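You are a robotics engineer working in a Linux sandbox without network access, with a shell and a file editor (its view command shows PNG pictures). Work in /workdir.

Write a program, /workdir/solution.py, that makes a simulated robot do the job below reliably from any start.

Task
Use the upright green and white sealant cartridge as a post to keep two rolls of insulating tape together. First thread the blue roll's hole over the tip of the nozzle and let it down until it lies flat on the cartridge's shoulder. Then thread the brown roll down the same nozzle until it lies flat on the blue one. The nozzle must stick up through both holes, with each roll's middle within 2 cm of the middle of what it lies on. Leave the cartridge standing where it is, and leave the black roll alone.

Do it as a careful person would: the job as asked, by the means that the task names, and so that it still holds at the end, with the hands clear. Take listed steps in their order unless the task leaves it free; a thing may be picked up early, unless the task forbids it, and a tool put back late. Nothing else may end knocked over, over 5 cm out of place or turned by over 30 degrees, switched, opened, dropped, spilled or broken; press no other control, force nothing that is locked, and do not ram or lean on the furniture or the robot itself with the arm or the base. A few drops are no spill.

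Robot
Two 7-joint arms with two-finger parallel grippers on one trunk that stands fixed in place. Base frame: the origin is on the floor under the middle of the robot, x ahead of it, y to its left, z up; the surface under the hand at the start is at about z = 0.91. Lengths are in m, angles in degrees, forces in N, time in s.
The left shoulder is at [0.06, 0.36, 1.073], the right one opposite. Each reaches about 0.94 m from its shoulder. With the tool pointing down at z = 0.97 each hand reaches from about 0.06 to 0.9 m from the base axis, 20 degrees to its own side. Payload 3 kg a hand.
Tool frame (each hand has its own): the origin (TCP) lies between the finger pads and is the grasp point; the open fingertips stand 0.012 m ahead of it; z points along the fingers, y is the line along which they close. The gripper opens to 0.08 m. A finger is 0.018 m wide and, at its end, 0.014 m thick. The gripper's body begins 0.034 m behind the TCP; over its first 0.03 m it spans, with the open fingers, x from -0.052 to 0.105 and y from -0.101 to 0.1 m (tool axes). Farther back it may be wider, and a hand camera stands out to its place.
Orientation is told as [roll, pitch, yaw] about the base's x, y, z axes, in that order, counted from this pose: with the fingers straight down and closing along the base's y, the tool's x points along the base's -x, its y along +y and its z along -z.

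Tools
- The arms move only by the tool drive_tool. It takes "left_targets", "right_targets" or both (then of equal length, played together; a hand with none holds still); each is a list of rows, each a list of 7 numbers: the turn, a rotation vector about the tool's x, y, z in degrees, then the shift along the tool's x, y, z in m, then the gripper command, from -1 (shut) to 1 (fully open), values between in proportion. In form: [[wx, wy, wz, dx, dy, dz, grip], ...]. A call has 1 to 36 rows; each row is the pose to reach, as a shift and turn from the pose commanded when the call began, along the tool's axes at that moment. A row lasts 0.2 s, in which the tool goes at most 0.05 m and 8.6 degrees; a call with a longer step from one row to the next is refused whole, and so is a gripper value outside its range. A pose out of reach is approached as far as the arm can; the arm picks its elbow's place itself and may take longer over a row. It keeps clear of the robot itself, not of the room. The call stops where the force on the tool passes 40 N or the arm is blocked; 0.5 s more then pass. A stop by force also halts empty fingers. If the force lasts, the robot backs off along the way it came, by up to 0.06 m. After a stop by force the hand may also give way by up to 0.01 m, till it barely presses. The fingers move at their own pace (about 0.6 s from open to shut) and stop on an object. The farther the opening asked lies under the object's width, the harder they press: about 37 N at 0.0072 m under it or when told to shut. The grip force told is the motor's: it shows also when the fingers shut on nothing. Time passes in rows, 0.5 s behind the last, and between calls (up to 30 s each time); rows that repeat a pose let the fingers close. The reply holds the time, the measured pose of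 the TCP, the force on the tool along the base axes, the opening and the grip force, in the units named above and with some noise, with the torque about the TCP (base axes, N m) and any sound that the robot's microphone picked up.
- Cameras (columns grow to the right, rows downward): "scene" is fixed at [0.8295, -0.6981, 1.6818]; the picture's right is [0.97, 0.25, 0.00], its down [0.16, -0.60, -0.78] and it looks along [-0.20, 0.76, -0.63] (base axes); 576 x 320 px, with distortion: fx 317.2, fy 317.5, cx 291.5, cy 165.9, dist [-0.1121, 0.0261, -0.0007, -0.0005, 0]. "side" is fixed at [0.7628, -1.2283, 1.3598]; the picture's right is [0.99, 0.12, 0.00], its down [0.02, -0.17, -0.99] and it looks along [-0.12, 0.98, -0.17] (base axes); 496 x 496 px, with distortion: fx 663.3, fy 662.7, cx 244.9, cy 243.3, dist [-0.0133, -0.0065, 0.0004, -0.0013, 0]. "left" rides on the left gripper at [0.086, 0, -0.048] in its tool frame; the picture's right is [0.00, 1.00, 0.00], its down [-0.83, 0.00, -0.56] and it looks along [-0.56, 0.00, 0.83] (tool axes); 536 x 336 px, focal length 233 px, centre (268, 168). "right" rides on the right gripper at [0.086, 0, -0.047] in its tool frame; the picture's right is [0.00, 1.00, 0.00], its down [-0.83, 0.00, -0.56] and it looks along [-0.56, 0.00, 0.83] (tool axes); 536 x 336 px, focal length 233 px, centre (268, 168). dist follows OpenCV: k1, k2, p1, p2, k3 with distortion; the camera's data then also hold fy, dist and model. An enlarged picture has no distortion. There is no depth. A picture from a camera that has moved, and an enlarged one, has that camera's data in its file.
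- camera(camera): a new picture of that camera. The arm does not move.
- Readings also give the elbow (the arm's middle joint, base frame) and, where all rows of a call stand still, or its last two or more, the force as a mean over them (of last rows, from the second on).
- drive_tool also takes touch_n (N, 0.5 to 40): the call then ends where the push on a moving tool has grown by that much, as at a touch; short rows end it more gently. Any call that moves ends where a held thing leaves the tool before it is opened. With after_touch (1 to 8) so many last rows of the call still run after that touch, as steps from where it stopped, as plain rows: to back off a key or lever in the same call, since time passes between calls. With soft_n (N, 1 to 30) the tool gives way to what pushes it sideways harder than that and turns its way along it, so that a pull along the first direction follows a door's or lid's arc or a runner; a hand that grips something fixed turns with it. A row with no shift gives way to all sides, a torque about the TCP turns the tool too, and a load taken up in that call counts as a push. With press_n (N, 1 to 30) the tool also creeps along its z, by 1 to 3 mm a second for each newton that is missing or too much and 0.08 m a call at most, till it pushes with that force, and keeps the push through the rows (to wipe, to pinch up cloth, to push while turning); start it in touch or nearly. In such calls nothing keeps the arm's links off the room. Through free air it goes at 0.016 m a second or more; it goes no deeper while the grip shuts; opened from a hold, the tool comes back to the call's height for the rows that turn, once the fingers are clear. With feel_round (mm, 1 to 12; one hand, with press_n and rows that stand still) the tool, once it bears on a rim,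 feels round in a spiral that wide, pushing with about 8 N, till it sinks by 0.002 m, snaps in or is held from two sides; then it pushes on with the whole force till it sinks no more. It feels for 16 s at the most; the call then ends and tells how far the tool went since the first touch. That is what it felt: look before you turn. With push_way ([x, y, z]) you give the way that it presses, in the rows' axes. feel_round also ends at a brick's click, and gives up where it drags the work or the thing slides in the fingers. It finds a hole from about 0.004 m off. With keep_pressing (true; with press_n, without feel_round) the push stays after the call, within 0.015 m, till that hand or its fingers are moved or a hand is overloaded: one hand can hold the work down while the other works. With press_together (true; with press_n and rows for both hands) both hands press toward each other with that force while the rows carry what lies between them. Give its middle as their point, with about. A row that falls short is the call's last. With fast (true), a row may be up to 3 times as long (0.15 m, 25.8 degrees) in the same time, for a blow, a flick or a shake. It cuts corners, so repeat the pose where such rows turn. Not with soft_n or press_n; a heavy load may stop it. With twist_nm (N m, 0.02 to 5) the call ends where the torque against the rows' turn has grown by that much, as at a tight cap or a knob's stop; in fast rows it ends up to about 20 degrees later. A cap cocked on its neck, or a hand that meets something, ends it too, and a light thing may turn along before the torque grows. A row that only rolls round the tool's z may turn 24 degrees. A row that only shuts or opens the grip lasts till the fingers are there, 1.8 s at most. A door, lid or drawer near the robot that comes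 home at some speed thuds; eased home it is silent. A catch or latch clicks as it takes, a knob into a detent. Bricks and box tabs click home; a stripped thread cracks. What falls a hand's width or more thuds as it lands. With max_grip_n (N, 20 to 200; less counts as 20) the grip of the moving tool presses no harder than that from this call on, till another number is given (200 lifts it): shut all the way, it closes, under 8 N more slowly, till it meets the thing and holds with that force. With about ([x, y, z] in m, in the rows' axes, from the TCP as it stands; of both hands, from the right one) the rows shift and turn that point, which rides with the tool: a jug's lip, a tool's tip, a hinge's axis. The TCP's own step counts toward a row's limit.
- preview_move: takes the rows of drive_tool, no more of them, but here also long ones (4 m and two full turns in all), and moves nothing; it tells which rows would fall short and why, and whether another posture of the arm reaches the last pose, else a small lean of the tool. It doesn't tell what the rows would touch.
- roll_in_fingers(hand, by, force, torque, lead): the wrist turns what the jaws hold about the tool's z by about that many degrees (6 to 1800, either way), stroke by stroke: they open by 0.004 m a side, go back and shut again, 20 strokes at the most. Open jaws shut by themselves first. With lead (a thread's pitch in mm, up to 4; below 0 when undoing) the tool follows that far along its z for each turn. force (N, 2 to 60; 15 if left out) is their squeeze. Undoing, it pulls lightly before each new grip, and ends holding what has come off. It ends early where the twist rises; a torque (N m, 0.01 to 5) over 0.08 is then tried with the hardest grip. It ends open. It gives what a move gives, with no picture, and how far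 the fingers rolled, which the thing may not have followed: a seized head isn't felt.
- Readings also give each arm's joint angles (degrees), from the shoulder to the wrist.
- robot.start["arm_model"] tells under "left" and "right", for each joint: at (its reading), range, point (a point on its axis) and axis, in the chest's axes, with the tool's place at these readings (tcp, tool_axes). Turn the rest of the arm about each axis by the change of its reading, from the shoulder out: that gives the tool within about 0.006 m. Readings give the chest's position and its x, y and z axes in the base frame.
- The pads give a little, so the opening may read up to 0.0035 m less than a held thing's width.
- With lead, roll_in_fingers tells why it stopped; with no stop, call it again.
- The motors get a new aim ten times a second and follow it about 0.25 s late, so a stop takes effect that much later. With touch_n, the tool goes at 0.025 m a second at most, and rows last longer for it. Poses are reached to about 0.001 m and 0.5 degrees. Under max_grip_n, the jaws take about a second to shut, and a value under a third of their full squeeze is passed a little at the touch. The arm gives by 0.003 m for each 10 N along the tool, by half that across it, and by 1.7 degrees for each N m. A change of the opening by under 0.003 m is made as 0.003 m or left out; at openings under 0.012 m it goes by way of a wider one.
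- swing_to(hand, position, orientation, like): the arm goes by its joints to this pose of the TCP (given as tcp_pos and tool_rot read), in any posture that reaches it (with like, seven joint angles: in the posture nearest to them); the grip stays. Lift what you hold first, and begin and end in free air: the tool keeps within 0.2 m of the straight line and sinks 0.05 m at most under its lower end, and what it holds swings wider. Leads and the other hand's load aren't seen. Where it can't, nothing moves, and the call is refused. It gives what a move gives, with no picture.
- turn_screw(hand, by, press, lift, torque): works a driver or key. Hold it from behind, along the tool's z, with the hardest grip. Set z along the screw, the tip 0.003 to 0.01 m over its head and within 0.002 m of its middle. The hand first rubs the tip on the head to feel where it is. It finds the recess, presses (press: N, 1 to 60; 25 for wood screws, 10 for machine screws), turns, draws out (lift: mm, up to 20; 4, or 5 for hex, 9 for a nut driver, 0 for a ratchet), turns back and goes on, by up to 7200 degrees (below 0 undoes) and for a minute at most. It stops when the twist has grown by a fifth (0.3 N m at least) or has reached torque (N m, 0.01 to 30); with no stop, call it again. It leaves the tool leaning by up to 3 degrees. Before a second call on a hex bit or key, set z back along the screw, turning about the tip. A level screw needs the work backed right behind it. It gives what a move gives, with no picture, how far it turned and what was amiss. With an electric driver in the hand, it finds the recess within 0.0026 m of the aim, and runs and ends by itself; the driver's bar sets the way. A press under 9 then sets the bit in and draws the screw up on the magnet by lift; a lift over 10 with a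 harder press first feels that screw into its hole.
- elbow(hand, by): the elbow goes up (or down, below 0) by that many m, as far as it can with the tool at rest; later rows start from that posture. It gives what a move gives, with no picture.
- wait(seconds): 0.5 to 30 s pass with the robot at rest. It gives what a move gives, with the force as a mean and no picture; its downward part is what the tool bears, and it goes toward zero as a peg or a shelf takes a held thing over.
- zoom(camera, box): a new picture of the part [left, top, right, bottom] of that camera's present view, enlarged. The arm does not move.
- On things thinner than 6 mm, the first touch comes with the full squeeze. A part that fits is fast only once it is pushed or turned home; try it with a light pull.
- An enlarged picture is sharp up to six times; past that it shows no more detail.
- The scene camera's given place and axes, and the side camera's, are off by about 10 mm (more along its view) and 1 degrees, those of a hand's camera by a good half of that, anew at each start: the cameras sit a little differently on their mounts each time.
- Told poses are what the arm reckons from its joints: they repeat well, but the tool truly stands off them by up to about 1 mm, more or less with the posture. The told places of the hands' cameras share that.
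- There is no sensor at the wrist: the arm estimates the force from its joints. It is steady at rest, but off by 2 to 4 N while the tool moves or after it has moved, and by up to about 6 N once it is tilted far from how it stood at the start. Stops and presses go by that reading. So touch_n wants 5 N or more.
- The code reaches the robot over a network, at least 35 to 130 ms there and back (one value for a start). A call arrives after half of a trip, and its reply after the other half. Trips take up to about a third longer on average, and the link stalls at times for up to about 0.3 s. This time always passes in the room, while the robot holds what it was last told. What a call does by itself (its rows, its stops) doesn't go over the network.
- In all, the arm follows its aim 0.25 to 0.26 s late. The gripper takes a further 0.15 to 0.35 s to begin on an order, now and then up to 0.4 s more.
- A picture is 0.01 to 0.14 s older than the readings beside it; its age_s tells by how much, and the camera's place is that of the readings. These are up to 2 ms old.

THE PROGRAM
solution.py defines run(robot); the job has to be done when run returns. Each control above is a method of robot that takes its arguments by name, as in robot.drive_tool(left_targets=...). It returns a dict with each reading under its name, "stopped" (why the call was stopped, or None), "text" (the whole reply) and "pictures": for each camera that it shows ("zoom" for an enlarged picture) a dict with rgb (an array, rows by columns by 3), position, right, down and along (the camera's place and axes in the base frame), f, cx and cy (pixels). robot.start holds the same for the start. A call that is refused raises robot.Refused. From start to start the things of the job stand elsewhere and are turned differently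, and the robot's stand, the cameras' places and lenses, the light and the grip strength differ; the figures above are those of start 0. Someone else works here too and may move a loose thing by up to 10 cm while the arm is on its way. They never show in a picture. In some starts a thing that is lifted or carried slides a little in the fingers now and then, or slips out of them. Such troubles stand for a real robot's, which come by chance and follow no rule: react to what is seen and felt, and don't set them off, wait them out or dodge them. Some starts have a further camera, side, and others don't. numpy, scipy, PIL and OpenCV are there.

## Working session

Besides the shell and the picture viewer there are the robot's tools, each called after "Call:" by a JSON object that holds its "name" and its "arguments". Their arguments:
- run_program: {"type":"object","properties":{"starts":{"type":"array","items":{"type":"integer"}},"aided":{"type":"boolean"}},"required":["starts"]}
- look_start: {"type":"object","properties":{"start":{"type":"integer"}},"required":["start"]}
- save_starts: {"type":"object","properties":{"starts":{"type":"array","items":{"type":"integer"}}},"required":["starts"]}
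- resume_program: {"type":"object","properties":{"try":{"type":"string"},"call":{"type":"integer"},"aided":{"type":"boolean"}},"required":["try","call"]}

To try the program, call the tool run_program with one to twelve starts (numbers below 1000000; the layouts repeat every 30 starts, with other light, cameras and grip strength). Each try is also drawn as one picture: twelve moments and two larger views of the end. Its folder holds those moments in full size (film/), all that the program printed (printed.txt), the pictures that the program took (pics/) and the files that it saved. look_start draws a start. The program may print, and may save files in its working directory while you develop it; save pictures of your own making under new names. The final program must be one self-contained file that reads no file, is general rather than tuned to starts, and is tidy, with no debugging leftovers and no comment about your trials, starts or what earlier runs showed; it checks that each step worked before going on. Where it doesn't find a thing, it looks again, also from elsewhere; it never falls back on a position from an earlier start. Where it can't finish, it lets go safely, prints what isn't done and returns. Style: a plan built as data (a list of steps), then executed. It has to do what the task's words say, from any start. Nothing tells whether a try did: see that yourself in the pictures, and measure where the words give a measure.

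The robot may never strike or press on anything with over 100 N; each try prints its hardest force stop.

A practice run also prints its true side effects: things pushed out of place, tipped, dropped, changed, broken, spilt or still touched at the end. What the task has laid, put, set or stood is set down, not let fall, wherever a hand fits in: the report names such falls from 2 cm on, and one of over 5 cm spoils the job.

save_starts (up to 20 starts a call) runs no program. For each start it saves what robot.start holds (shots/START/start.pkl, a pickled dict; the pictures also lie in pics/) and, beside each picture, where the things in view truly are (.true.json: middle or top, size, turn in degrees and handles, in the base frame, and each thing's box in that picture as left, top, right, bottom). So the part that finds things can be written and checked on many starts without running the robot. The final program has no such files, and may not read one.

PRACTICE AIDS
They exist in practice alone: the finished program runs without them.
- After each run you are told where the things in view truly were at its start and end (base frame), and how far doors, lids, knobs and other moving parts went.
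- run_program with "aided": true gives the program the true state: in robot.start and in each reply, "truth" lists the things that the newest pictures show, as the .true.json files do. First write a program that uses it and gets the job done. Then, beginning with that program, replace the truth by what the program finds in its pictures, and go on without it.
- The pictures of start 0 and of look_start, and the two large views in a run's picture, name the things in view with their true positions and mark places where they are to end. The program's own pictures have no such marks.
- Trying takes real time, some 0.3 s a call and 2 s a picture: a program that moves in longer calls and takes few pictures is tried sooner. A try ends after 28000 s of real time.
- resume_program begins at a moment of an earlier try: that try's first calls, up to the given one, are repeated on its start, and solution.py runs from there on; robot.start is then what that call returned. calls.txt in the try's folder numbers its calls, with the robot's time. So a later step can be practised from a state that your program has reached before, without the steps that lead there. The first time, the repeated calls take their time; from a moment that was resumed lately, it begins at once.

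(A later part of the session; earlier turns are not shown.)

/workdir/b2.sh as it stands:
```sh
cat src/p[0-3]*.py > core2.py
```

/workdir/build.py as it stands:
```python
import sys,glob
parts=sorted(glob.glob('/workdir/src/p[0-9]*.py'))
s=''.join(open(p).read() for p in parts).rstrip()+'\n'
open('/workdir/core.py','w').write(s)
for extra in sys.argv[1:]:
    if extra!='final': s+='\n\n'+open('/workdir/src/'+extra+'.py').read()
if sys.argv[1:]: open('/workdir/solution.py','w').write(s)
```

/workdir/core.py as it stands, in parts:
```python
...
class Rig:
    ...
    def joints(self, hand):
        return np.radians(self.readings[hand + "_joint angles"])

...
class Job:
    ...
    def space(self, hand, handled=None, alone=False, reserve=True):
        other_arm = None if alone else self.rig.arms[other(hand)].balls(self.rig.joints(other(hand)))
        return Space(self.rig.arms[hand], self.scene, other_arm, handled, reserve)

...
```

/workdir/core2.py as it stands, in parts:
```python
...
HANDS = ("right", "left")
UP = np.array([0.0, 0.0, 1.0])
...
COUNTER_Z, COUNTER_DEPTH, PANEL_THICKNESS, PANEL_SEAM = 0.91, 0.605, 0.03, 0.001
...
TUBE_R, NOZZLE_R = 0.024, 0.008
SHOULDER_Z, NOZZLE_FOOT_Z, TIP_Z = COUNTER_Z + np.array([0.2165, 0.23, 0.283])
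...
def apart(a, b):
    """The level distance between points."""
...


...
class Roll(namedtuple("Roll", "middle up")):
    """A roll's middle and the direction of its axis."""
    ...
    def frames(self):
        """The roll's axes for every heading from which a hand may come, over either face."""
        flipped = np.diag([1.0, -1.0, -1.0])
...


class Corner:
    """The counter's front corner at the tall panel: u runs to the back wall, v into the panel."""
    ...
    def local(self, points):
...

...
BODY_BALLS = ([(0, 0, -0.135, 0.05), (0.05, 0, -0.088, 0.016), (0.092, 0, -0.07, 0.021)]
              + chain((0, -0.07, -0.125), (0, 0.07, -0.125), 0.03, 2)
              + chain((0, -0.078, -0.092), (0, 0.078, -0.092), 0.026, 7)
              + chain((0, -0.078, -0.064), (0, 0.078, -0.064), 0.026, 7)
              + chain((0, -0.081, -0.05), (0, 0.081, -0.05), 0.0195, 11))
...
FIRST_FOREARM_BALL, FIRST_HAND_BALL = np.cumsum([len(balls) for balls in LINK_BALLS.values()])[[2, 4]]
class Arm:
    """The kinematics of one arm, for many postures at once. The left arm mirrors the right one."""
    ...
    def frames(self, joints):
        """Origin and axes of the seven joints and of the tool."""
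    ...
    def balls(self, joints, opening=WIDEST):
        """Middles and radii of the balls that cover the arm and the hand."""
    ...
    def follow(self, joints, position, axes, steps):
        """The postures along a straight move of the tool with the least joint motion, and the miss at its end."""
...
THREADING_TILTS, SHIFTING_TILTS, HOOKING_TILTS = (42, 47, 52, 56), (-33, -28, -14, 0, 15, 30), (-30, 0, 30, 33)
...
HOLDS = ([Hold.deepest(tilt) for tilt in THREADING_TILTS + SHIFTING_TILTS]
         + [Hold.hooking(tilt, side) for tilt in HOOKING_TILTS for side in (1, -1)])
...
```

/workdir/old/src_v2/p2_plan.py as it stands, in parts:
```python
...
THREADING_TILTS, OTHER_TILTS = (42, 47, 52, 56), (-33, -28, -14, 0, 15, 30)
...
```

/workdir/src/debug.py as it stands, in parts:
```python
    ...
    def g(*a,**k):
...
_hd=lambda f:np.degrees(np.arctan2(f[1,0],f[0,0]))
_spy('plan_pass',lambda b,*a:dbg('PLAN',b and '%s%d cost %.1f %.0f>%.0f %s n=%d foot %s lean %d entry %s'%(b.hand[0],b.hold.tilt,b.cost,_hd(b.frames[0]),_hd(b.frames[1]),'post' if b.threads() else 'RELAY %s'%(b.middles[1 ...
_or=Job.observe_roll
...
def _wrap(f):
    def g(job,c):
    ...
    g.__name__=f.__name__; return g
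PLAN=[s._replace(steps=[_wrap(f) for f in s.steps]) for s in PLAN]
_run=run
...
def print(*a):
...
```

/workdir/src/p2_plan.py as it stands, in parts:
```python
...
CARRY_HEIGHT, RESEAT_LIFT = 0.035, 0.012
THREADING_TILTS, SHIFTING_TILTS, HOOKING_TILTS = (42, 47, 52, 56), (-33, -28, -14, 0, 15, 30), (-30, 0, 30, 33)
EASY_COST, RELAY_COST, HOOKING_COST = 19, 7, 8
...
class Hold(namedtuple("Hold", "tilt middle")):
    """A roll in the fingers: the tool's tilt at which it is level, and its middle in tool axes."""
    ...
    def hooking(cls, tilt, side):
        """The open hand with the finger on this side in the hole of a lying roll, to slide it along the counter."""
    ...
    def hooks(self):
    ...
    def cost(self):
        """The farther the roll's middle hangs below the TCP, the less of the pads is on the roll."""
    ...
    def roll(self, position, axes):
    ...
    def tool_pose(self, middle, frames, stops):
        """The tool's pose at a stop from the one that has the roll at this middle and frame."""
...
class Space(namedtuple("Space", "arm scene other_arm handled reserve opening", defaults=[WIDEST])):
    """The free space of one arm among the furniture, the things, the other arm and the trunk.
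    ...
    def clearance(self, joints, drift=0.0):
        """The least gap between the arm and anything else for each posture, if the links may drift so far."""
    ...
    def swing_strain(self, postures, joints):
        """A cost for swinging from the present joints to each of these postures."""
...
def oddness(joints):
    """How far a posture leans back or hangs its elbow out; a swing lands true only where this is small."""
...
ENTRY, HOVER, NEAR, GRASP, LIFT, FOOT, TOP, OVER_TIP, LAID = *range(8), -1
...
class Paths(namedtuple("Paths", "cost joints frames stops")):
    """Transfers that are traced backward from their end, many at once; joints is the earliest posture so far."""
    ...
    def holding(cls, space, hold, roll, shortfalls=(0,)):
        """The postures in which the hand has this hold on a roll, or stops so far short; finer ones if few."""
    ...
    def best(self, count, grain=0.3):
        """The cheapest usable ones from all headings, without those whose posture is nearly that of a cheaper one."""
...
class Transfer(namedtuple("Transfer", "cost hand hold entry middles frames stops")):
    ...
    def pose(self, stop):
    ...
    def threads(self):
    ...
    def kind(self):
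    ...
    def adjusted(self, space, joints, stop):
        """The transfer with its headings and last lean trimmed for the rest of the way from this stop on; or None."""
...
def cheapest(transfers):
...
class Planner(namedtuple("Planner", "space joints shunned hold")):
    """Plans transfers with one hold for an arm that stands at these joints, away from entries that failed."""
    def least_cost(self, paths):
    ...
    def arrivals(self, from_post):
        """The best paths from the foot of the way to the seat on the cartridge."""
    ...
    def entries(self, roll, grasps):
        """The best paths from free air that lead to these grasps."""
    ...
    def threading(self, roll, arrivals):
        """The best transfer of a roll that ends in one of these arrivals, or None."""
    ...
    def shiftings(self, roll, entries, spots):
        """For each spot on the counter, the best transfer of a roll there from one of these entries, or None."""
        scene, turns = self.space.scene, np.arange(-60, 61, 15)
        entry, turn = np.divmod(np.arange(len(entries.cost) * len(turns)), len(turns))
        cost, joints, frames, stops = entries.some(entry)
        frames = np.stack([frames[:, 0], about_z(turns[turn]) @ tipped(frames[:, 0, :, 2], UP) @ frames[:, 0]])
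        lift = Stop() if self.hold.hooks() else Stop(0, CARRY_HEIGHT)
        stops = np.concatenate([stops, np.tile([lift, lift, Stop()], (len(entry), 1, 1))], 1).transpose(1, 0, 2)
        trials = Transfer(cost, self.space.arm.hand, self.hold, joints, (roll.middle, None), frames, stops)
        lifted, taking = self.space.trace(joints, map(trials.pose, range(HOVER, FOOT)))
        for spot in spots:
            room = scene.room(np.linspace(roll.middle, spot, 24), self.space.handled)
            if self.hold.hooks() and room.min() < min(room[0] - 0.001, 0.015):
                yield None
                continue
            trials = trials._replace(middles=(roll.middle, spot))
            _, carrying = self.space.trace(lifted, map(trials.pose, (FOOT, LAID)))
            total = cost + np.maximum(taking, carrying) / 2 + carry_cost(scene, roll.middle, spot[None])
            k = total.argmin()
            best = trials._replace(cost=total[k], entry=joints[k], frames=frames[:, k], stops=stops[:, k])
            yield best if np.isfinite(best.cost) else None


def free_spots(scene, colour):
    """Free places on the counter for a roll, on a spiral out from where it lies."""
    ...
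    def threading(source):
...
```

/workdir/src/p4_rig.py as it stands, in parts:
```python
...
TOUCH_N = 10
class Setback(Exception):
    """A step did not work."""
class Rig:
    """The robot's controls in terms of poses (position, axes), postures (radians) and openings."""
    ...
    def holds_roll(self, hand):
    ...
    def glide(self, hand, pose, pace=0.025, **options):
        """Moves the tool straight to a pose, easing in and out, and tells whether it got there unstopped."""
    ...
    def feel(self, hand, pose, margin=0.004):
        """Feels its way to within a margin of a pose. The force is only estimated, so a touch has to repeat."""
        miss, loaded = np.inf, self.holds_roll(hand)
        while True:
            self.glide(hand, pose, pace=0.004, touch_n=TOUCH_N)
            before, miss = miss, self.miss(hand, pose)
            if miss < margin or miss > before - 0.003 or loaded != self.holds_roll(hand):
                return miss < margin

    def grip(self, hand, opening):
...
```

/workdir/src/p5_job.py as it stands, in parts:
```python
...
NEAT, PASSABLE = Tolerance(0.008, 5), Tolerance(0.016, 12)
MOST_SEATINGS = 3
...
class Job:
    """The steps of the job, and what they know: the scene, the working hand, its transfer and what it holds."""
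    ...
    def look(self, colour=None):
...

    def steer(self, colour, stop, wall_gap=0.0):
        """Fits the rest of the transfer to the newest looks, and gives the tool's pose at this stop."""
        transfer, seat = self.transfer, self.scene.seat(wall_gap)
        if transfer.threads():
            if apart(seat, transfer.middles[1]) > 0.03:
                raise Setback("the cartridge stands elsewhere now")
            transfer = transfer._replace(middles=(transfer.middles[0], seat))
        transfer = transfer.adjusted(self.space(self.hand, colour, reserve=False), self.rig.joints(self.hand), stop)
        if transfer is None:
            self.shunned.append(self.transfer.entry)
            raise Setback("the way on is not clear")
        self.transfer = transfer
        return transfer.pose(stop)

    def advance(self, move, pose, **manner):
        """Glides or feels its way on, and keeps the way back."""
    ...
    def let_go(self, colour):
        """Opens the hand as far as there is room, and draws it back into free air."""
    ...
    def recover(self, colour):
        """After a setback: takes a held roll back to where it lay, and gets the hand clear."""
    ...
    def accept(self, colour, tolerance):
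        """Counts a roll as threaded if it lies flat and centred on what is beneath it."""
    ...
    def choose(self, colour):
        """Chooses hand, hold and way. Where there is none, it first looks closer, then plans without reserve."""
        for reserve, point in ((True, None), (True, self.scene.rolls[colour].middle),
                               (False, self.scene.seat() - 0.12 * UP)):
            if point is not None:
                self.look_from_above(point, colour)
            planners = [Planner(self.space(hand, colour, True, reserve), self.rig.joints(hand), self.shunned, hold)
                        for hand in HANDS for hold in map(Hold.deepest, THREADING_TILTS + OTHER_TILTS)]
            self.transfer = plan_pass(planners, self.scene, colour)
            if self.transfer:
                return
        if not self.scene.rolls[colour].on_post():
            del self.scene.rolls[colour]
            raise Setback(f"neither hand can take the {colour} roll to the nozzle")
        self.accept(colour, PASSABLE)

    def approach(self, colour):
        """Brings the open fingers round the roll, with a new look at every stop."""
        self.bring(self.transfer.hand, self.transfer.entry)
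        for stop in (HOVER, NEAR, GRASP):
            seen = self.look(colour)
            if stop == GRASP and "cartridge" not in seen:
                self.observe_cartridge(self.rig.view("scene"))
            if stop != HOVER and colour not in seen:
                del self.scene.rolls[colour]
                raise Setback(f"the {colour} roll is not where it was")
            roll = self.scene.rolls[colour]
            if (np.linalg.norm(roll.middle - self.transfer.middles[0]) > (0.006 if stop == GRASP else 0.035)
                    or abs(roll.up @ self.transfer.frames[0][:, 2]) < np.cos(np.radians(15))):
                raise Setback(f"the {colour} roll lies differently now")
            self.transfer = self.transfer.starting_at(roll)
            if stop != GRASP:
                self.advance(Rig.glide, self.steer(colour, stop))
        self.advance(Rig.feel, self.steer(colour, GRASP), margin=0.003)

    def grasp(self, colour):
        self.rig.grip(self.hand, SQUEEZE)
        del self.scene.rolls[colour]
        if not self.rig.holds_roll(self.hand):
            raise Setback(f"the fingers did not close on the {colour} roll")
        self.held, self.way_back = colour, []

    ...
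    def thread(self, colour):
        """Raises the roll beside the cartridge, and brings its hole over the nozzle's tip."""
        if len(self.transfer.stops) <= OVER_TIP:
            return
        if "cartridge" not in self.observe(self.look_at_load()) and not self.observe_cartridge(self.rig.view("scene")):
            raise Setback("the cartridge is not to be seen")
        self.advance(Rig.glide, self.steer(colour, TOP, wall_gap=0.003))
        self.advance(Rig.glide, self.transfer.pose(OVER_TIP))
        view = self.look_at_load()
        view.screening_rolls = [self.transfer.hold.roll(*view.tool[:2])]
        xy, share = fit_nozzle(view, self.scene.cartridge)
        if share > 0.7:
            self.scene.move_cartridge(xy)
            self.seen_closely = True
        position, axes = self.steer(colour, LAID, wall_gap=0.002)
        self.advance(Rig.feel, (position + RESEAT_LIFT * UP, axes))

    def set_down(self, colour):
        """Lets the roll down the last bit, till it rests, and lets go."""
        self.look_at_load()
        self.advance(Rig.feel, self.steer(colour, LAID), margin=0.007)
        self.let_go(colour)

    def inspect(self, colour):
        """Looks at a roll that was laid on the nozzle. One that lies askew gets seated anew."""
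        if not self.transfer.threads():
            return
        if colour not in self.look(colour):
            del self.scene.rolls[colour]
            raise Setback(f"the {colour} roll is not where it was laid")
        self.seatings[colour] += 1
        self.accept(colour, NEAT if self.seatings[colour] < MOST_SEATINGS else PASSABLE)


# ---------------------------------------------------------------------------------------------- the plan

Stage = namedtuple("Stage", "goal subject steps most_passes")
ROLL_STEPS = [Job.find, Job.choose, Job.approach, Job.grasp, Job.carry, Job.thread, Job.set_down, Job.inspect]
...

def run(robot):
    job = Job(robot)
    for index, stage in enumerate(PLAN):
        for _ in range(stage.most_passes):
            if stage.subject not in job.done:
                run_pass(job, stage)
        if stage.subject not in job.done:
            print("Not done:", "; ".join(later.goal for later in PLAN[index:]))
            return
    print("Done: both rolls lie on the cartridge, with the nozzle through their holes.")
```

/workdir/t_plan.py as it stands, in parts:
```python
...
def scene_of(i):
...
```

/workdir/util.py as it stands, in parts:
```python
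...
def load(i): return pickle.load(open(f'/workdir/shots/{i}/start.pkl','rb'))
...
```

```bash
cd /workdir && export OMP_NUM_THREADS=1 && cat > t_hook3.py <<'E'
from t_plan import *
def parts(sp,q):
    s=sp.scene; m,r=sp.arm.balls(q); u,v,z=np.moveaxis(s.corner.local(m),2,0)
    out=lambda *o:np.sqrt(sum(np.maximum(a,0)**2 for a in o))
    pan=out(-u,-v,v-.03)-r; cart=out(apart(m,s.cartridge)-TUBE_R,z-SHOULDER_Z)-r; noz=out(apart(m,s.cartridge)-.004,z-TIP_Z)-r; cnt=out(-u,z-COUNTER_Z)-r
    nb=FIRST_HAND_BALL+len(BODY_BALLS)
    return 'panel arm %.0f hand %.0f cart %.0f noz %.0f counter %.0f all %.0f'%tuple(1000*np.array([pan[:,:FIRST_HAND_BALL].min(),pan[:,FIRST_HAND_BALL:].min(),cart.min(),noz.min(),cnt[:,:nb].min(),sp.clearance(q).min()]))
if __name__=='__main__':
 for i,h in((6,'left'),(19,'right')):
    s=scene_of(i); r=s.rolls['blue']; st=load(i)
    if i==6: s.corner=Corner(.399,.2145,0)
    A=Arm(h); sp=Space(A,s,None,'blue',True)
    for H in HOLDS:
        pl=Planner(sp,np.radians(st[h+'_joint angles']),[],H); g=Paths.holding(sp,H,r).best(40,.1)
        if not len(g.cost): continue
        e=pl.entries(r,g).best(20,.1)
        print(i,H.tilt,'%.3f'%H.middle[1],'grasps',len(g.cost),'%.1f'%g.cost.min(),'entries',len(e.cost),e.cost[:4].round(1))
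        if len(e.cost):
            k=e.cost.argmin(); q=e.joints[k][None]; print('     entry',np.degrees(q[0]),'odd %.1f swing %.1f'%(oddness(q[0]),sp.swing_strain(q,pl.joints)[0]),parts(sp,q))
            for stop in e.stops[k][1:]:
                P,_=A.follow(q,*H.tool_pose(r.middle,e.frames[k,0],stop),12); q=P[:,-1]; print('     ',stop*[100,100,1,100,1],np.degrees(q[0]),parts(sp,P[0]))
E
python3 t_hook3.py
```

```text
6 -33 0.000 grasps 8 12.3 entries 20 [42. 43. 43. 43.]
     entry [ 63.  74. -98.  67.  97.  77. -37.] odd 1.9 swing 7.9 panel arm 37 hand 37 cart 71 noz 58 counter 173 all 37
      [ 3. 10.  0. -1.  7.] [ 58.  80. -90.  64. 105.  71. -48.] panel arm 19 hand 33 cart 27 noz 8 counter 103 all 8
      [0. 3. 0. 0. 0.] [ 48.  85. -86.  50. 109.  68. -52.] panel arm 2 hand 33 cart 4 noz 9 counter 32 all 2
      [0. 0. 0. 0. 0.] [ 48.  87. -84.  50. 110.  66. -53.] panel arm 2 hand 38 cart 2 noz 22 counter 4 all 2
6 -30 0.047 grasps 32 5.0 entries 20 [28. 32. 30. 32.]
     entry [ 59.  73. -90.  63. 104.  95. -85.] odd 1.3 swing 6.9 panel arm 31 hand 77 cart 16 noz 36 counter 146 all 16
      [-2.  6.  0. -4. -7.] [ 55.  79. -86.  60. 108.  87. -79.] panel arm 22 hand 68 cart 17 noz 16 counter 74 all 16
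      [0. 3. 0. 0. 0.] [ 51.  82. -85.  55. 109.  81. -74.] panel arm 10 hand 55 cart 21 noz 17 counter 44 all 10
      [0. 0. 0. 0. 0.] [ 51.  84. -84.  56. 110.  80. -75.] panel arm 10 hand 55 cart 9 noz 26 counter 16 all 9
6 30 -0.047 grasps 29 5.2 entries 20 [29. 31. 31. 32.]
     entry [ 59.  73. -90.  63. 104.  95.  95.] odd 1.3 swing 6.7 panel arm 31 hand 94 cart 16 noz 36 counter 160 all 16
      [-2.  6.  0. -4. -7.] [ 55.  79. -86.  60. 108.  87. 101.] panel arm 22 hand 84 cart 17 noz 16 counter 104 all 16
      [0. 3. 0. 0. 0.] [ 51.  82. -85.  55. 109.  81. 106.] panel arm 10 hand 67 cart 21 noz 17 counter 74 all 10
      [0. 0. 0. 0. 0.] [ 51.  84. -84.  56. 110.  80. 105.] panel arm 10 hand 67 cart 9 noz 26 counter 46 all 9
6 33 -0.047 grasps 20 6.7 entries 20 [30. 33. 34. 34.]
     entry [ 56.  63. -84.  56.  97.  92. 105.] odd 0.9 swing 5.3 panel arm 35 hand 103 cart 30 noz 18 counter 202 all 18
      [-2. 10.  0. -4. -7.] [ 56.  72. -80.  61. 101.  81. 105.] panel arm 23 hand 88 cart 12 noz 20 counter 143 all 12
      [0. 3. 0. 0. 0.] [ 53.  77. -77.  60. 104.  74. 107.] panel arm 8 hand 63 cart 14 noz 16 counter 72 all 8
      [0. 0. 0. 0. 0.] [ 53.  79. -76.  60. 105.  72. 106.] panel arm 8 hand 63 cart 6 noz 23 counter 44 all 6
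19 -33 0.000 grasps 20 12.3 entries 3 [40. 63. 72.]
     entry [ 30.  59. -10.  36.  41.  81. -85.] odd 0.0 swing 2.6 panel arm 86 hand 48 cart 49 noz 30 counter 124 all 30
      [2. 7. 0. 0. 0.] [ 32.  60. -10.  42.  42.  75. -88.] panel arm 64 hand 31 cart 15 noz 8 counter 74 all 8
      [0. 3. 0. 0. 0.] [ 33.  63.  -9.  42.  43.  72. -88.] panel arm 46 hand 13 cart 1 noz 3 counter 32 all 1
      [0. 0. 0. 0. 0.] [ 33.  64.  -9.  43.  43.  69. -90.] panel arm 43 hand 13 cart 1 noz 5 counter 4 all 1
19 -28 0.000 grasps 27 11.0 entries 12 [40. 41. 41. 42.]
     entry [ 26.  51.   2.  49.  25.  69. -70.] odd 0.0 swing 4.2 panel arm 81 hand 61 cart 52 noz 19 counter 143 all 19
      [ 3.  6.  0. -1. -7.] [ 27.  59.   4.  45.  25.  68. -77.] panel arm 55 hand 33 cart 7 noz 4 counter 72 all 4
      [0. 3. 0. 0. 0.] [ 28.  65.   5.  38.  24.  71. -82.] panel arm 39 hand 13 cart 2 noz 4 counter 41 all 2
      [0. 0. 0. 0. 0.] [ 28.  66.   5.  40.  24.  68. -83.] panel arm 37 hand 13 cart 3 noz 9 counter 13 all 3
19 -30 -0.047 grasps 21 8.9 entries 20 [33. 34. 34. 35.]
     entry [ 43.  45. -32.  48.  52.  94. -93.] odd 0.0 swing 1.5 panel arm 78 hand 45 cart 59 noz 30 counter 236 all 30
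      [ 0. 10.  0.  1. -7.] [  42.   53.  -29.   50.   52.   89. -106.] panel arm 60 hand 31 cart 11 noz 9 counter 115 all 9
      [0. 3. 0. 0. 0.] [  37.   66.  -26.   36.   53.   92. -110.] panel arm 52 hand 16 cart 12 noz 7 counter 44 all 7
      [0. 0. 0. 0. 0.] [  38.   66.  -27.   39.   53.   89. -112.] panel arm 49 hand 16 cart 7 noz 7 counter 16 all 7
19 -30 0.047 grasps 19 10.6 entries 13 [37. 38. 38. 40.]
     entry [ 35.  55. -19.  44.  43.  69. -68.] odd 0.0 swing 3.8 panel arm 70 hand 57 cart 43 noz 22 counter 136 all 22
      [2. 7. 0. 0. 0.] [ 35.  60. -18.  43.  44.  65. -68.] panel arm 53 hand 40 cart 10 noz 14 counter 86 all 10
      [0. 3. 0. 0. 0.] [ 35.  68. -17.  35.  44.  64. -66.] panel arm 39 hand 24 cart 4 noz 10 counter 44 all 4
      [0. 0. 0. 0. 0.] [ 35.  69. -16.  37.  44.  62. -68.] panel arm 36 hand 24 cart 6 noz 13 counter 16 all 6
19 30 0.047 grasps 21 8.9 entries 20 [34. 34. 34. 35.]
     entry [ 34.  56. -28.  37.  48. 108.  57.] odd 0.0 swing 2.2 panel arm 101 hand 64 cart 16 noz 36 counter 176 all 16
      [0. 6. 0. 4. 7.] [ 39.  58. -28.  45.  50.  95.  61.] panel arm 68 hand 36 cart 9 noz 19 counter 104 all 9
      [0. 3. 0. 0. 0.] [ 37.  66. -27.  36.  53.  92.  70.] panel arm 52 hand 14 cart 12 noz 7 counter 74 all 7
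      [0. 0. 0. 0. 0.] [ 38.  66. -27.  39.  53.  89.  68.] panel arm 49 hand 14 cart 7 noz 7 counter 46 all 7
19 33 0.047 grasps 24 8.3 entries 20 [32. 33. 33. 34.]
     entry [ 50.  44. -43.  54.  61.  93.  85.] odd 0.0 swing 2.0 panel arm 82 hand 19 cart 58 noz 28 counter 264 all 19
      [ 0. 10.  0.  1. -7.] [ 47.  54. -39.  54.  63.  91.  73.] panel arm 65 hand 18 cart 8 noz 5 counter 143 all 5
      [0. 3. 0. 0. 0.] [ 41.  66. -36.  40.  64.  93.  69.] panel arm 57 hand 16 cart 9 noz 6 counter 72 all 6
      [0. 0. 0. 0. 0.] [ 42.  67. -36.  42.  64.  90.  67.] panel arm 54 hand 16 cart 6 noz 6 counter 44 all 6
```

```bash
cd /workdir && export OMP_NUM_THREADS=1 && cat > t_hook4.py <<'E'
from t_hook3 import *
i,h=int(sys.argv[1]),sys.argv[2]
s=scene_of(i); r=s.rolls['blue']; st=load(i)
if i==6: s.corner=Corner(.399,.2145,0)
planners=[Planner(Space(Arm(hh),s,None,'blue',True),np.radians(st[hh+'_joint angles']),[],H) for hh in HANDS for H in HOLDS]
ways=[(p,p.arrivals(False)) for p in planners if p.hold.tilt in THREADING_TILTS]
A=Arm(h); sp=Space(A,s,None,'blue',True); H=Hold.hooking(int(sys.argv[3]),int(sys.argv[4]))
pl=Planner(sp,np.radians(st[h+'_joint angles']),[],H); e=pl.entries(r,Paths.holding(sp,H,r).best(40,.1)).best(20,.1)
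spots=free_spots(s,'blue'); t=time.time(); B=list(pl.shiftings(r,e,spots)); print(len(spots),time.time()-t)
for b in B:
    if not b: continue
    q=b.entry[None]
    for k in range(1,len(b.stops)-1): P,_=A.follow(q,*b.pose(k),12); q=P[:,-1]; W=P[0]
    src=Roll(b.middles[1],UP); d=cheapest(p.threading(src,a) for p,a in ways)
    lc=min((Planner.least_cost(p,Paths.holding(p.space,p.hold,src)),p.space.arm.hand[0],p.hold.tilt,bool(p.hold.hooks())) for p in planners)
    print(i,b.middles[1][:2]*1000,'%.1f'%b.cost,parts(sp,W),'| direct',d and '%.1f'%d.cost,'least %.1f %s%d %s'%lc,flush=True)
E
(timeout 550 python3 t_hook4.py 6 left 30 -1 > /tmp/a.txt &  timeout 550 python3 t_hook4.py 19 right 33 1 > /tmp/b.txt; wait); cat /tmp/a.txt /tmp/b.txt
```

```text
Traceback (most recent call last):
  File "/workdir/t_hook4.py", line 9, in <module>
    spots=free_spots(s,'blue'); t=time.time(); B=list(pl.shiftings(r,e,spots)); print(len(spots),time.time()-t)
                                                 ~~~~^^^^^^^^^^^^^^^^^^^^^^^^^
  File "/workdir/core2.py", line 632, in shiftings
    lifted, taking = self.space.trace(joints, map(trials.pose, range(HOVER, FOOT)))
                     ~~~~~~~~~~~~~~~~^^^^^^^^^^^^^^^^^^^^^^^^^^^^^^^^^^^^^^^^^^^^^^
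  File "/workdir/core2.py", line 378, in trace
    steps = int(max(np.linalg.norm(position - tcp, axis=1).max() / 0.025, turn.max() / 0.12)) + 2
                    ~~~~~~~~~~~~~~~~~~~~~~~~~~~~~~~~~~~~~~~~~~^^
ValueError: zero-size array to reduction operation maximum which has no identity
Traceback (most recent call last):
  File "/workdir/t_hook4.py", line 9, in <module>
    spots=free_spots(s,'blue'); t=time.time(); B=list(pl.shiftings(r,e,spots)); print(len(spots),time.time()-t)
                                                 ~~~~^^^^^^^^^^^^^^^^^^^^^^^^^
  File "/workdir/core2.py", line 632, in shiftings
    lifted, taking = self.space.trace(joints, map(trials.pose, range(HOVER, FOOT)))
                     ~~~~~~~~~~~~~~~~^^^^^^^^^^^^^^^^^^^^^^^^^^^^^^^^^^^^^^^^^^^^^^
  File "/workdir/core2.py", line 378, in trace
    steps = int(max(np.linalg.norm(position - tcp, axis=1).max() / 0.025, turn.max() / 0.12)) + 2
                    ~~~~~~~~~~~~~~~~~~~~~~~~~~~~~~~~~~~~~~~~~~^^
ValueError: zero-size array to reduction operation maximum which has no identity
```

```bash
cd /workdir && export OMP_NUM_THREADS=1; (timeout 550 python3 t_hook4.py 6 left 30 1 > /tmp/a.txt &  timeout 550 python3 t_hook4.py 19 right 33 -1 > /tmp/b.txt; wait); cat /tmp/a.txt /tmp/b.txt
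```

```text
111 15.285081624984741
6 [864.  14.] 32.3 panel arm 6 hand 70 cart 9 noz 22 counter 46 all 6 | direct None least 11.6 l33 True
6 [846.  28.] 31.2 panel arm 8 hand 69 cart 10 noz 26 counter 46 all 8 | direct 38.1 least 11.8 l30 True
6 [839.  50.] 41.1 panel arm 4 hand 65 cart 4 noz 21 counter 46 all 4 | direct None least 12.0 l-28 False
6 [853.  14.] 32.1 panel arm 10 hand 70 cart 5 noz 19 counter 46 all 5 | direct None least 11.0 l33 True
6 [837.  34.] 32.9 panel arm 3 hand 67 cart 10 noz 26 counter 46 all 3 | direct 39.0 least 12.2 l30 False
6 [865.   3.] 37.9 panel arm 7 hand 71 cart 2 noz 16 counter 46 all 2 | direct None least 14.6 l33 True
6 [834.  60.] 39.7 panel arm 1 hand 55 cart 1 noz 19 counter 45 all 1 | direct None least 8.8 l47 False
6 [841.  17.] 33.5 panel arm 10 hand 70 cart 2 noz 17 counter 46 all 2 | direct None least 10.4 l30 True
6 [828.  23.] 33.0 panel arm 10 hand 69 cart 3 noz 17 counter 46 all 3 | direct 28.7 least 11.4 l30 False
6 [819.  56.] 34.6 panel arm 2 hand 60 cart 1 noz 18 counter 45 all 1 | direct None least 8.1 r47 False
6 [836.   2.] 32.7 panel arm 5 hand 70 cart 11 noz 27 counter 46 all 5 | direct None least 10.1 l33 True
6 [815.  33.] 32.4 panel arm 5 hand 68 cart 9 noz 22 counter 45 all 5 | direct 34.6 least 8.9 r52 False
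6 [819.   7.] 31.3 panel arm 8 hand 70 cart 11 noz 25 counter 46 all 8 | direct 26.9 least 9.6 l30 True
6 [832. -17.] 34.6 panel arm 8 hand 72 cart 2 noz 12 counter 46 all 2 | direct None least 11.5 l42 False
6 [800.  17.] 32.9 panel arm 4 hand 68 cart 11 noz 27 counter 46 all 4 | direct 29.8 least 9.2 l30 False
6 [782.  33.] 32.9 panel arm 4 hand 67 cart 5 noz 19 counter 45 all 4 | direct None least 8.7 r33 True
6 [785.  -4.] 32.2 panel arm 6 hand 69 cart 12 noz 22 counter 46 all 6 | direct 27.6 least 9.3 l33 True
76 14.036552429199219
19 [738.  87.] 42.5 panel arm 54 hand 19 cart 5 noz 6 counter 44 all 5 | direct 26.8 least 10.1 r52 False
19 [766. 103.] 50.9 panel arm 57 hand 16 cart 1 noz 16 counter 44 all 1 | direct None least 15.0 r33 True
19 [700. 103.] 37.2 panel arm 55 hand 19 cart 5 noz 4 counter 44 all 4 | direct None least 15.3 r56 False
19 [730.  82.] 43.8 panel arm 54 hand 19 cart 1 noz 9 counter 44 all 1 | direct 23.6 least 8.4 r52 False
19 [707.  89.] 42.5 panel arm 54 hand 20 cart 6 noz 11 counter 44 all 6 | direct None least 10.7 r52 False
19 [778. 103.] 42.5 panel arm 54 hand 16 cart 4 noz 7 counter 44 all 4 | direct 39.0 least 14.7 r-30 True
19 [778.  90.] 44.2 panel arm 54 hand 17 cart 3 noz 1 counter 44 all 1 | direct 22.1 least 12.6 r56 False
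19 [705.  76.] 42.5 panel arm 54 hand 21 cart 6 noz 8 counter 44 all 6 | direct None least 7.6 r52 False
19 [669. 108.] 38.0 panel arm 43 hand 12 cart 7 noz 5 counter 44 all 5 | direct None least 15.7 r42 False
19 [673.  82.] 38.4 panel arm 54 hand 21 cart 6 noz 7 counter 44 all 6 | direct None least 12.2 r52 False
```

```bash
cd /workdir && export OMP_NUM_THREADS=1 && python3 - <<'E'
def sub(path, a, b, n=1):
    s=open(path).read(); assert s.count(a)==n,(path,a,s.count(a)); open(path,'w').write(s.replace(a,b))
P='src/p2_plan.py'
sub(P,'(-30, 0, 30, 33)','(0, 15, 29, 33)')
sub(P,'np.maximum(taking, carrying) / 2 +','np.maximum(taking, carrying) +')
P='src/p4_rig.py'
sub(P,'''        """Feels its way to within a margin of a pose. The force is only estimated, so a touch has to repeat."""
        miss, loaded = np.inf, self.holds_roll(hand)
        while True:
            self.glide(hand, pose, pace=0.004, touch_n=TOUCH_N)
            before, miss = miss, self.miss(hand, pose)
            if miss < margin or miss > before - 0.003 or loaded != self.holds_roll(hand):
                return miss < margin
''','''        """Feels its way to within a margin of a pose. The force is only estimated, so a touch counts if it repeats."""
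        loaded = self.holds_roll(hand)
        for _ in range(2):
            self.glide(hand, pose, pace=0.004, touch_n=TOUCH_N)
            if self.miss(hand, pose) < margin or loaded != self.holds_roll(hand):
                break
        return self.miss(hand, pose) < margin
''')
P='src/p5_job.py'
sub(P,'''    def steer(self, colour, stop, wall_gap=0.0):
        """Fits the rest of the transfer to the newest looks, and gives the tool's pose at this stop."""
        transfer, seat = self.transfer, self.scene.seat(wall_gap)
        if transfer.threads():
            if apart(seat, transfer.middles[1]) > 0.03:
                raise Setback("the cartridge stands elsewhere now")
            transfer = transfer._replace(middles=(transfer.middles[0], seat))
        transfer = transfer.adjusted(self.space(self.hand, colour, reserve=False), self.rig.joints(self.hand), stop)
''','''    def aimed(self, wall_gap=0.0):
        """The transfer, ending at the seat's newest place if it leads there."""
        transfer, seat = self.transfer, self.scene.seat(wall_gap)
        if not transfer.threads():
            return transfer
        if apart(seat, transfer.middles[1]) > 0.03:
            raise Setback("the cartridge stands elsewhere now")
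        return transfer._replace(middles=(transfer.middles[0], seat))

    def steer(self, colour, stop, wall_gap=0.0):
        """Fits the rest of the transfer to the newest looks, and gives the tool's pose at this stop."""
        space = self.space(self.hand, colour, reserve=False)
        transfer = self.aimed(wall_gap).adjusted(space, self.rig.joints(self.hand), stop)
''')
sub(P,'''                        for hand in HANDS for hold in map(Hold.deepest, THREADING_TILTS + OTHER_TILTS)]''','''                        for hand in HANDS for hold in HOLDS]''')
sub(P,'''"""Brings the open fingers round the roll, with a new look at every stop."""''','''"""Brings the open fingers to the roll, with a new look at every stop."""''')
sub(P,'''    def grasp(self, colour):
''','''    def slide(self, colour):
        """Draws the roll along the counter to a better place, by the finger in its hole."""
        del self.scene.rolls[colour]
        self.advance(Rig.glide, self.steer(colour, LAID), pace=0.008)
        self.scene.rolls[colour] = self.transfer.hold.roll(*self.rig.pose(self.hand))._replace(up=UP)
        self.let_go(colour)

    def grasp(self, colour):
''')
sub(P,'''        if len(self.transfer.stops) <= OVER_TIP:
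            return
''','')
sub(P,'''self.advance(Rig.feel, self.steer(colour, LAID), margin=0.007)''','''self.advance(Rig.feel, self.aimed().pose(LAID), margin=0.007)''')
sub(P,'''        """Looks at a roll that was laid on the nozzle. One that lies askew gets seated anew."""
        if not self.transfer.threads():
            return
        if colour not in self.look(colour):
            del self.scene.rolls[colour]
            raise Setback(f"the {colour} roll is not where it was laid")
        self.seatings[colour] += 1
        self.accept(colour, NEAT if self.seatings[colour] < MOST_SEATINGS else PASSABLE)
''','''        if colour not in self.look(colour):
            del self.scene.rolls[colour]
            raise Setback(f"the {colour} roll is not where it was left")

    def judge(self, colour):
        """A roll that lies askew on the nozzle gets seated anew, a few times at the most."""
        self.seatings[colour] += 1
        self.accept(colour, NEAT if self.seatings[colour] < MOST_SEATINGS else PASSABLE)
''')
s=open(P).read(); i=s.index('Stage = namedtuple'); j=s.index('def run(robot)')
s=s[:i]+'''# A stage is taken in passes till its subject is done. A step that names kinds of transfer belongs to those alone.
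Stage = namedtuple("Stage", "goal subject steps most_passes")
Step = namedtuple("Step", "action kinds", defaults=[None])
ROLL_STEPS = [Step(Job.find),
              Step(Job.choose),
              Step(Job.approach),
              Step(Job.slide, {"slide"}),
              Step(Job.grasp, {"shift", "thread", "reseat"}),
              Step(Job.carry, {"shift", "thread", "reseat"}),
              Step(Job.thread, {"thread"}),
              Step(Job.set_down, {"shift", "thread", "reseat"}),
              Step(Job.inspect),
              Step(Job.judge, {"thread", "reseat"})]
PLAN = [Stage("find the cartridge", "cartridge", [Step(Job.survey)], 6),
        Stage("thread the blue roll onto the nozzle", "blue", ROLL_STEPS, 16),
        Stage("thread the brown roll onto the blue one", "brown", ROLL_STEPS, 16)]


def run_pass(job, stage):
    """Takes a stage's steps in turn. After a setback the hand is empty and clear, ready for another pass."""
    try:
        for action, kinds in stage.steps:
            if stage.subject not in job.done and (kinds is None or job.transfer.kind() in kinds):
                action(job, stage.subject)
    except (Setback, job.rig.robot.Refused) as setback:
        print(f"Setback: {setback}")
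        job.recover(stage.subject)


'''+s[j:]
open(P,'w').write(s)
D='src/debug.py'
sub(D,"steps=[_wrap(f) for f in s.steps]","steps=[f._replace(action=_wrap(f.action)) for f in s.steps]")
sub(D,"'post' if b.threads() else 'RELAY %s'%(b.middles[1]*100)","'post' if b.threads() else 'RELAY %s %s'%(b.kind(),b.middles[1]*100)")
E
sh b2.sh; python3 build.py debug; python3 -c "import solution" && rm -f debug.txt
```

```text
(no output)
```

Call:
{"name": "run_program", "arguments": {"starts": [66,216,19,221], "aided": true}}

```text
start 66: the program ran to its end; ended at 165 s after 87 calls; force stops 0; side effects: none; picture: runs/027_start66/film.png
truly, at the start (base frame, m): roll of insulating tape middle [0.881, 0.048, 0.919], turned 33.0 degrees; caulk cartridge middle [0.671, -0.04, 1.051], turned 56.0 degrees; roll of insulating tape middle [0.591, -0.183, 0.919], turned 89.0 degrees
truly, at the end (base frame, m): roll of insulating tape middle [0.671, -0.04, 1.136], turned 55.0 degrees; caulk cartridge middle [0.671, -0.04, 1.051], turned 56.0 degrees; roll of insulating tape middle [0.671, -0.041, 1.155], turned 142.0 degrees
Done: both rolls lie on the cartridge, with the nozzle through their holes.

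start 216: the program ran to its end; ended at 189 s after 89 calls; force stops 0; side effects: none; picture: runs/027_start216/film.png
truly, at the start (base frame, m): roll of insulating tape middle [0.881, 0.048, 0.919], turned 33.0 degrees; caulk cartridge middle [0.671, -0.04, 1.051], turned 56.0 degrees; roll of insulating tape middle [0.591, -0.183, 0.919], turned 89.0 degrees
truly, at the end (base frame, m): roll of insulating tape middle [0.671, -0.039, 1.136], turned 32.0 degrees; caulk cartridge middle [0.671, -0.04, 1.051], turned 56.0 degrees; roll of insulating tape middle [0.671, -0.04, 1.155], turned 148.0 degrees
Setback: the way on is not clear
Done: both rolls lie on the cartridge, with the nozzle through their holes.

start 19: the program ran to its end; ended at 165 s after 75 calls; force stops 1, the hardest at 40 N; side effects: none; picture: runs/027_start19/film.png
truly, at the start (base frame, m): roll of insulating tape middle [0.735, 0.123, 0.919], turned -128.0 degrees; caulk cartridge middle [0.598, -0.034, 1.051], turned 163.0 degrees; roll of insulating tape middle [0.496, -0.038, 0.919], turned -64.0 degrees
truly, at the end (base frame, m): roll of insulating tape middle [0.597, -0.034, 1.136], turned -121.0 degrees; caulk cartridge middle [0.598, -0.034, 1.051], turned 163.0 degrees; roll of insulating tape middle [0.597, -0.034, 1.155], turned -74.0 degrees
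Setback: the left arm was stopped on its way
Done: both rolls lie on the cartridge, with the nozzle through their holes.

start 221: the program ran to its end; ended at 78 s after 57 calls; force stops 0; side effects: none; picture: runs/027_start221/film.png
truly, at the start (base frame, m): roll of insulating tape middle [0.792, 0.141, 0.919], turned 95.0 degrees; caulk cartridge middle [0.895, 0.278, 1.051], turned 143.0 degrees; roll of insulating tape middle [0.655, 0.097, 0.919], turned 127.0 degrees
truly, at the end (base frame, m): roll of insulating tape middle [0.896, 0.277, 1.136], turned 100.0 degrees; caulk cartridge middle [0.895, 0.278, 1.051], turned 143.0 degrees; roll of insulating tape middle [0.893, 0.273, 1.155], turned 112.0 degrees; roll of insulating tape middle [0.958, 0.02, 0.919], turned -90.0 degrees
Done: both rolls lie on the cartridge, with the nozzle through their holes.
```

```bash
cd /workdir && grep -v "mount\|lying" runs/027_start19/debug.txt | cut -c1-260 | head -90; grep -n "swing_to" runs/027_start19/calls.txt | cut -c1-260 | head -40
```

```text
 pic0 scene survey t=0.0
 pic1 right survey t=0.0
 pic2 left survey t=0.0
     corner 0.87 [463.  156.9  -0.7] gaps [463.5 195.1]
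     corner 0.84 [443.2 162.5  -0.5] gaps [444.4 201.1]
     cart 0.61 [ 2.5 -4.4]
     cart 0.59 [-2.1 -3.2]
     cart 0.80 [11.5 21.8]
 pic3 right find t=0.0
     search blue 0.94 [-0.9 -5.5  0.5] 0/0
     roll blue [-0.9 -5.5  0.5] 0/0
     cart 0.60 [-2.  -3.1]
PLAN r29 cost 46.7 130>70 RELAY slide [85.   2.5 92. ] n=7 foot [0. 0.] lean 0 entry [ 42.9  60.4 -53.9  39.1  67.4 112.5  52.5]
   cpu choose 157.3
   STOP approach 32.6 swing_to stopped (left hand): the force on the tool passed its limit at 40 N (the readings are from after the stop); the commanded pose is  [-1.9  0.6 -1.9] 
      q [ 11.9 -19.3   8.9  97.4   3.1 101.8  20.9]
   drift [-30.8 -30.8   3.5 107.6   1.6 100.6  15.3] [37.1  3.9  2.6 -2.1  1.2  0.5  0. ]
>> approach Setback: the left arm was stopped on its way
PLAN r29 cost 46.7 130>70 RELAY slide [85.   2.5 92. ] n=7 foot [0. 0.] lean 0 entry [ 42.9  60.4 -53.9  39.1  67.4 112.5  52.5]
   cpu choose 165.1
 pic4 right approach t=72.5
     roll blue [-1.  -1.   0.5] 0/0
     cart 0.49 [-1.1 -0.7]
     corner 0.89 [463.1 165.2  -0.4] gaps [470.6 201.3]
 pic5 right approach t=74.4
     roll blue [-0.9 -0.6  0.5] 0/0
     cart 0.77 [-1.5  0.2]
     corner 0.93 [463.1 166.   -0.5] gaps [469.9 198.7]
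 pic6 right approach t=76.5
     roll blue [-0.1 -0.5  0.5] 0/0
     corner 0.86 [463.1 165.7  -0.4] gaps [470.1 198.6]
 pic7 scene approach t=76.5
     cart 0.76 [-1.8 -3. ]
  grip 0.080 t=83.4 w 80.2 F 0.1 z 932.0 [-0.8  1.5  0.6] [-0.2  1.1 -0.3] gap 0.5
 pic8 right inspect t=86.8
     roll blue [-0.7  0.4  0.5] 0/0
     cart 0.51 [-1.8 -0.3]
     corner 1.00 [463.1 168.1  -0.4] gaps [470.2 201. ]
PLAN r52 cost 15.2 72>102 post n=9 foot [  9.  -18.1] lean 0 entry [  6.5  33.8  11.3  70.4  46.3  54.3 101.1]
   cpu choose 5.6
 pic9 right approach t=96.8
     roll blue [-1.3  0.6  0.5] 0/0
     cart 0.63 [-3.5  0.5]
 pic10 right approach t=99.2
     roll blue [-0.2 -0.5  0.5] 0/0
     corner 0.94 [446.5 168.7  -0.5] gaps [453.2 201.2]
 pic11 right approach t=100.8
     roll blue [ 0.4 -0.5  0.5] 0/0
     corner 0.96 [442.1 168.9  -0.5] gaps [448.6 201.3]
 pic12 scene approach t=100.8
     cart 0.58 [-1.7 -2.1]
  grip 0.056 t=104.7 w 67.3 F 40.9 z 925.5 [-0.1  1.8  1. ] [0.2 1.8 1.3] gap 19.8
 pic13 right carry t=105.9
     HOLD 0.90 [ 2.1 -0.2 -5.3] 50.7 err [ 0.4 -0.5  0.7] 1/0
 pic14 right thread t=108.8
     HOLD 0.92 [ 2.1 -0.1 -5.3] 51.1 err [ 0.7 -0.5  0.4] 0/1
     cart 0.54 [0.8 0.8]
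 pic15 right thread t=112.9
     HOLD 0.86 [ 2.1 -0.1 -5.4] 50.8 err [-0.   0.2  0.3] 1/1
     nozzle 0.87 [-0.6 -0.3]
 pic16 right set_down t=117.4
     HOLD 0.89 [ 2.1 -0.1 -5.3] 51.0 err [ 0.6 -0.4  0.9] 0/1
  grip 0.080 t=120.2 w 80.2 F 0.1 z 1142.1 [0.3 2.7 3.6] [0.  2.4 1.1] gap 15.2
 pic17 right inspect t=123.2
     roll blue [-0.9 -0.3  0.3] 0/0
     cart 0.62 [-2.2  1.4]
ACCEPT? blue [-0.3  0.   0.3] tilt 0.4
PLAN l52 cost 11.7 38>28 post n=9 foot [  9.  -20.1] lean 0 entry [ 19.4  14.4  55.   99.7 -58.5  97.4 -60.6]
   cpu choose 6.5
 pic18 left approach t=141.5
     roll brown [-4.2 -0.5  0.5] 0/0
     cart 0.70 [-4.6 -0.4]
 pic19 left approach t=143.9
     roll brown [-1.8  0.1  0.5] 0/0
     cart 0.54 [-2.   0.1]
     corner 1.00 [442.  164.   -0.7] gaps [448.5 195.9]
 pic20 left approach t=145.5
     roll brown [-0.6  0.3  0.5] 0/0
     cart 0.58 [-1.9  0.8]
  grip 0.056 t=149.3 w 66.1 F 41.7 z 925.9 [-1.   0.3  1.9] [ 0.4 -0.3  1.3] gap 23.1
 pic21 left carry t=150.5
     HOLD 0.91 [ 3.7  0.  -6. ] 52.2 err [-0.   0.1  0.1] 0/0
 pic22 left thread t=151.5
     HOLD 0.93 [ 3.6 -0.  -6.1] 52.4 err [-0.8 -0.2  0.6] 0/1
     cart 0.52 [-0.6 -0.1]
 pic23 left thread t=155.5
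     HOLD 0.91 [ 3.4 -0.  -6.5] 51.3 err [-0.2 -0.4 -0.4] 1/1
     nozzle 0.97 [-1.3  0.3]
 pic24 left set_down t=158.8
     HOLD 0.90 [ 3.7 -0.  -6.1] 52.8 err [ 0.4 -0.3 -0.2] 2/1
5:5 32.6 s swing_to
6:6 64.0 s swing_to
7:7 65.6 s swing_to
8:8 67.2 s swing_to
9:9 68.7 s swing_to
10:10 70.2 s swing_to
11:11 72.5 s swing_to
24:24 94.7 s swing_to
25:25 96.8 s swing_to
48:48 131.3 s swing_to
49:49 132.9 s swing_to
50:50 134.9 s swing_to
51:51 136.5 s swing_to
52:52 138.3 s swing_to
53:53 139.9 s swing_to
54:54 141.5 s swing_to
```

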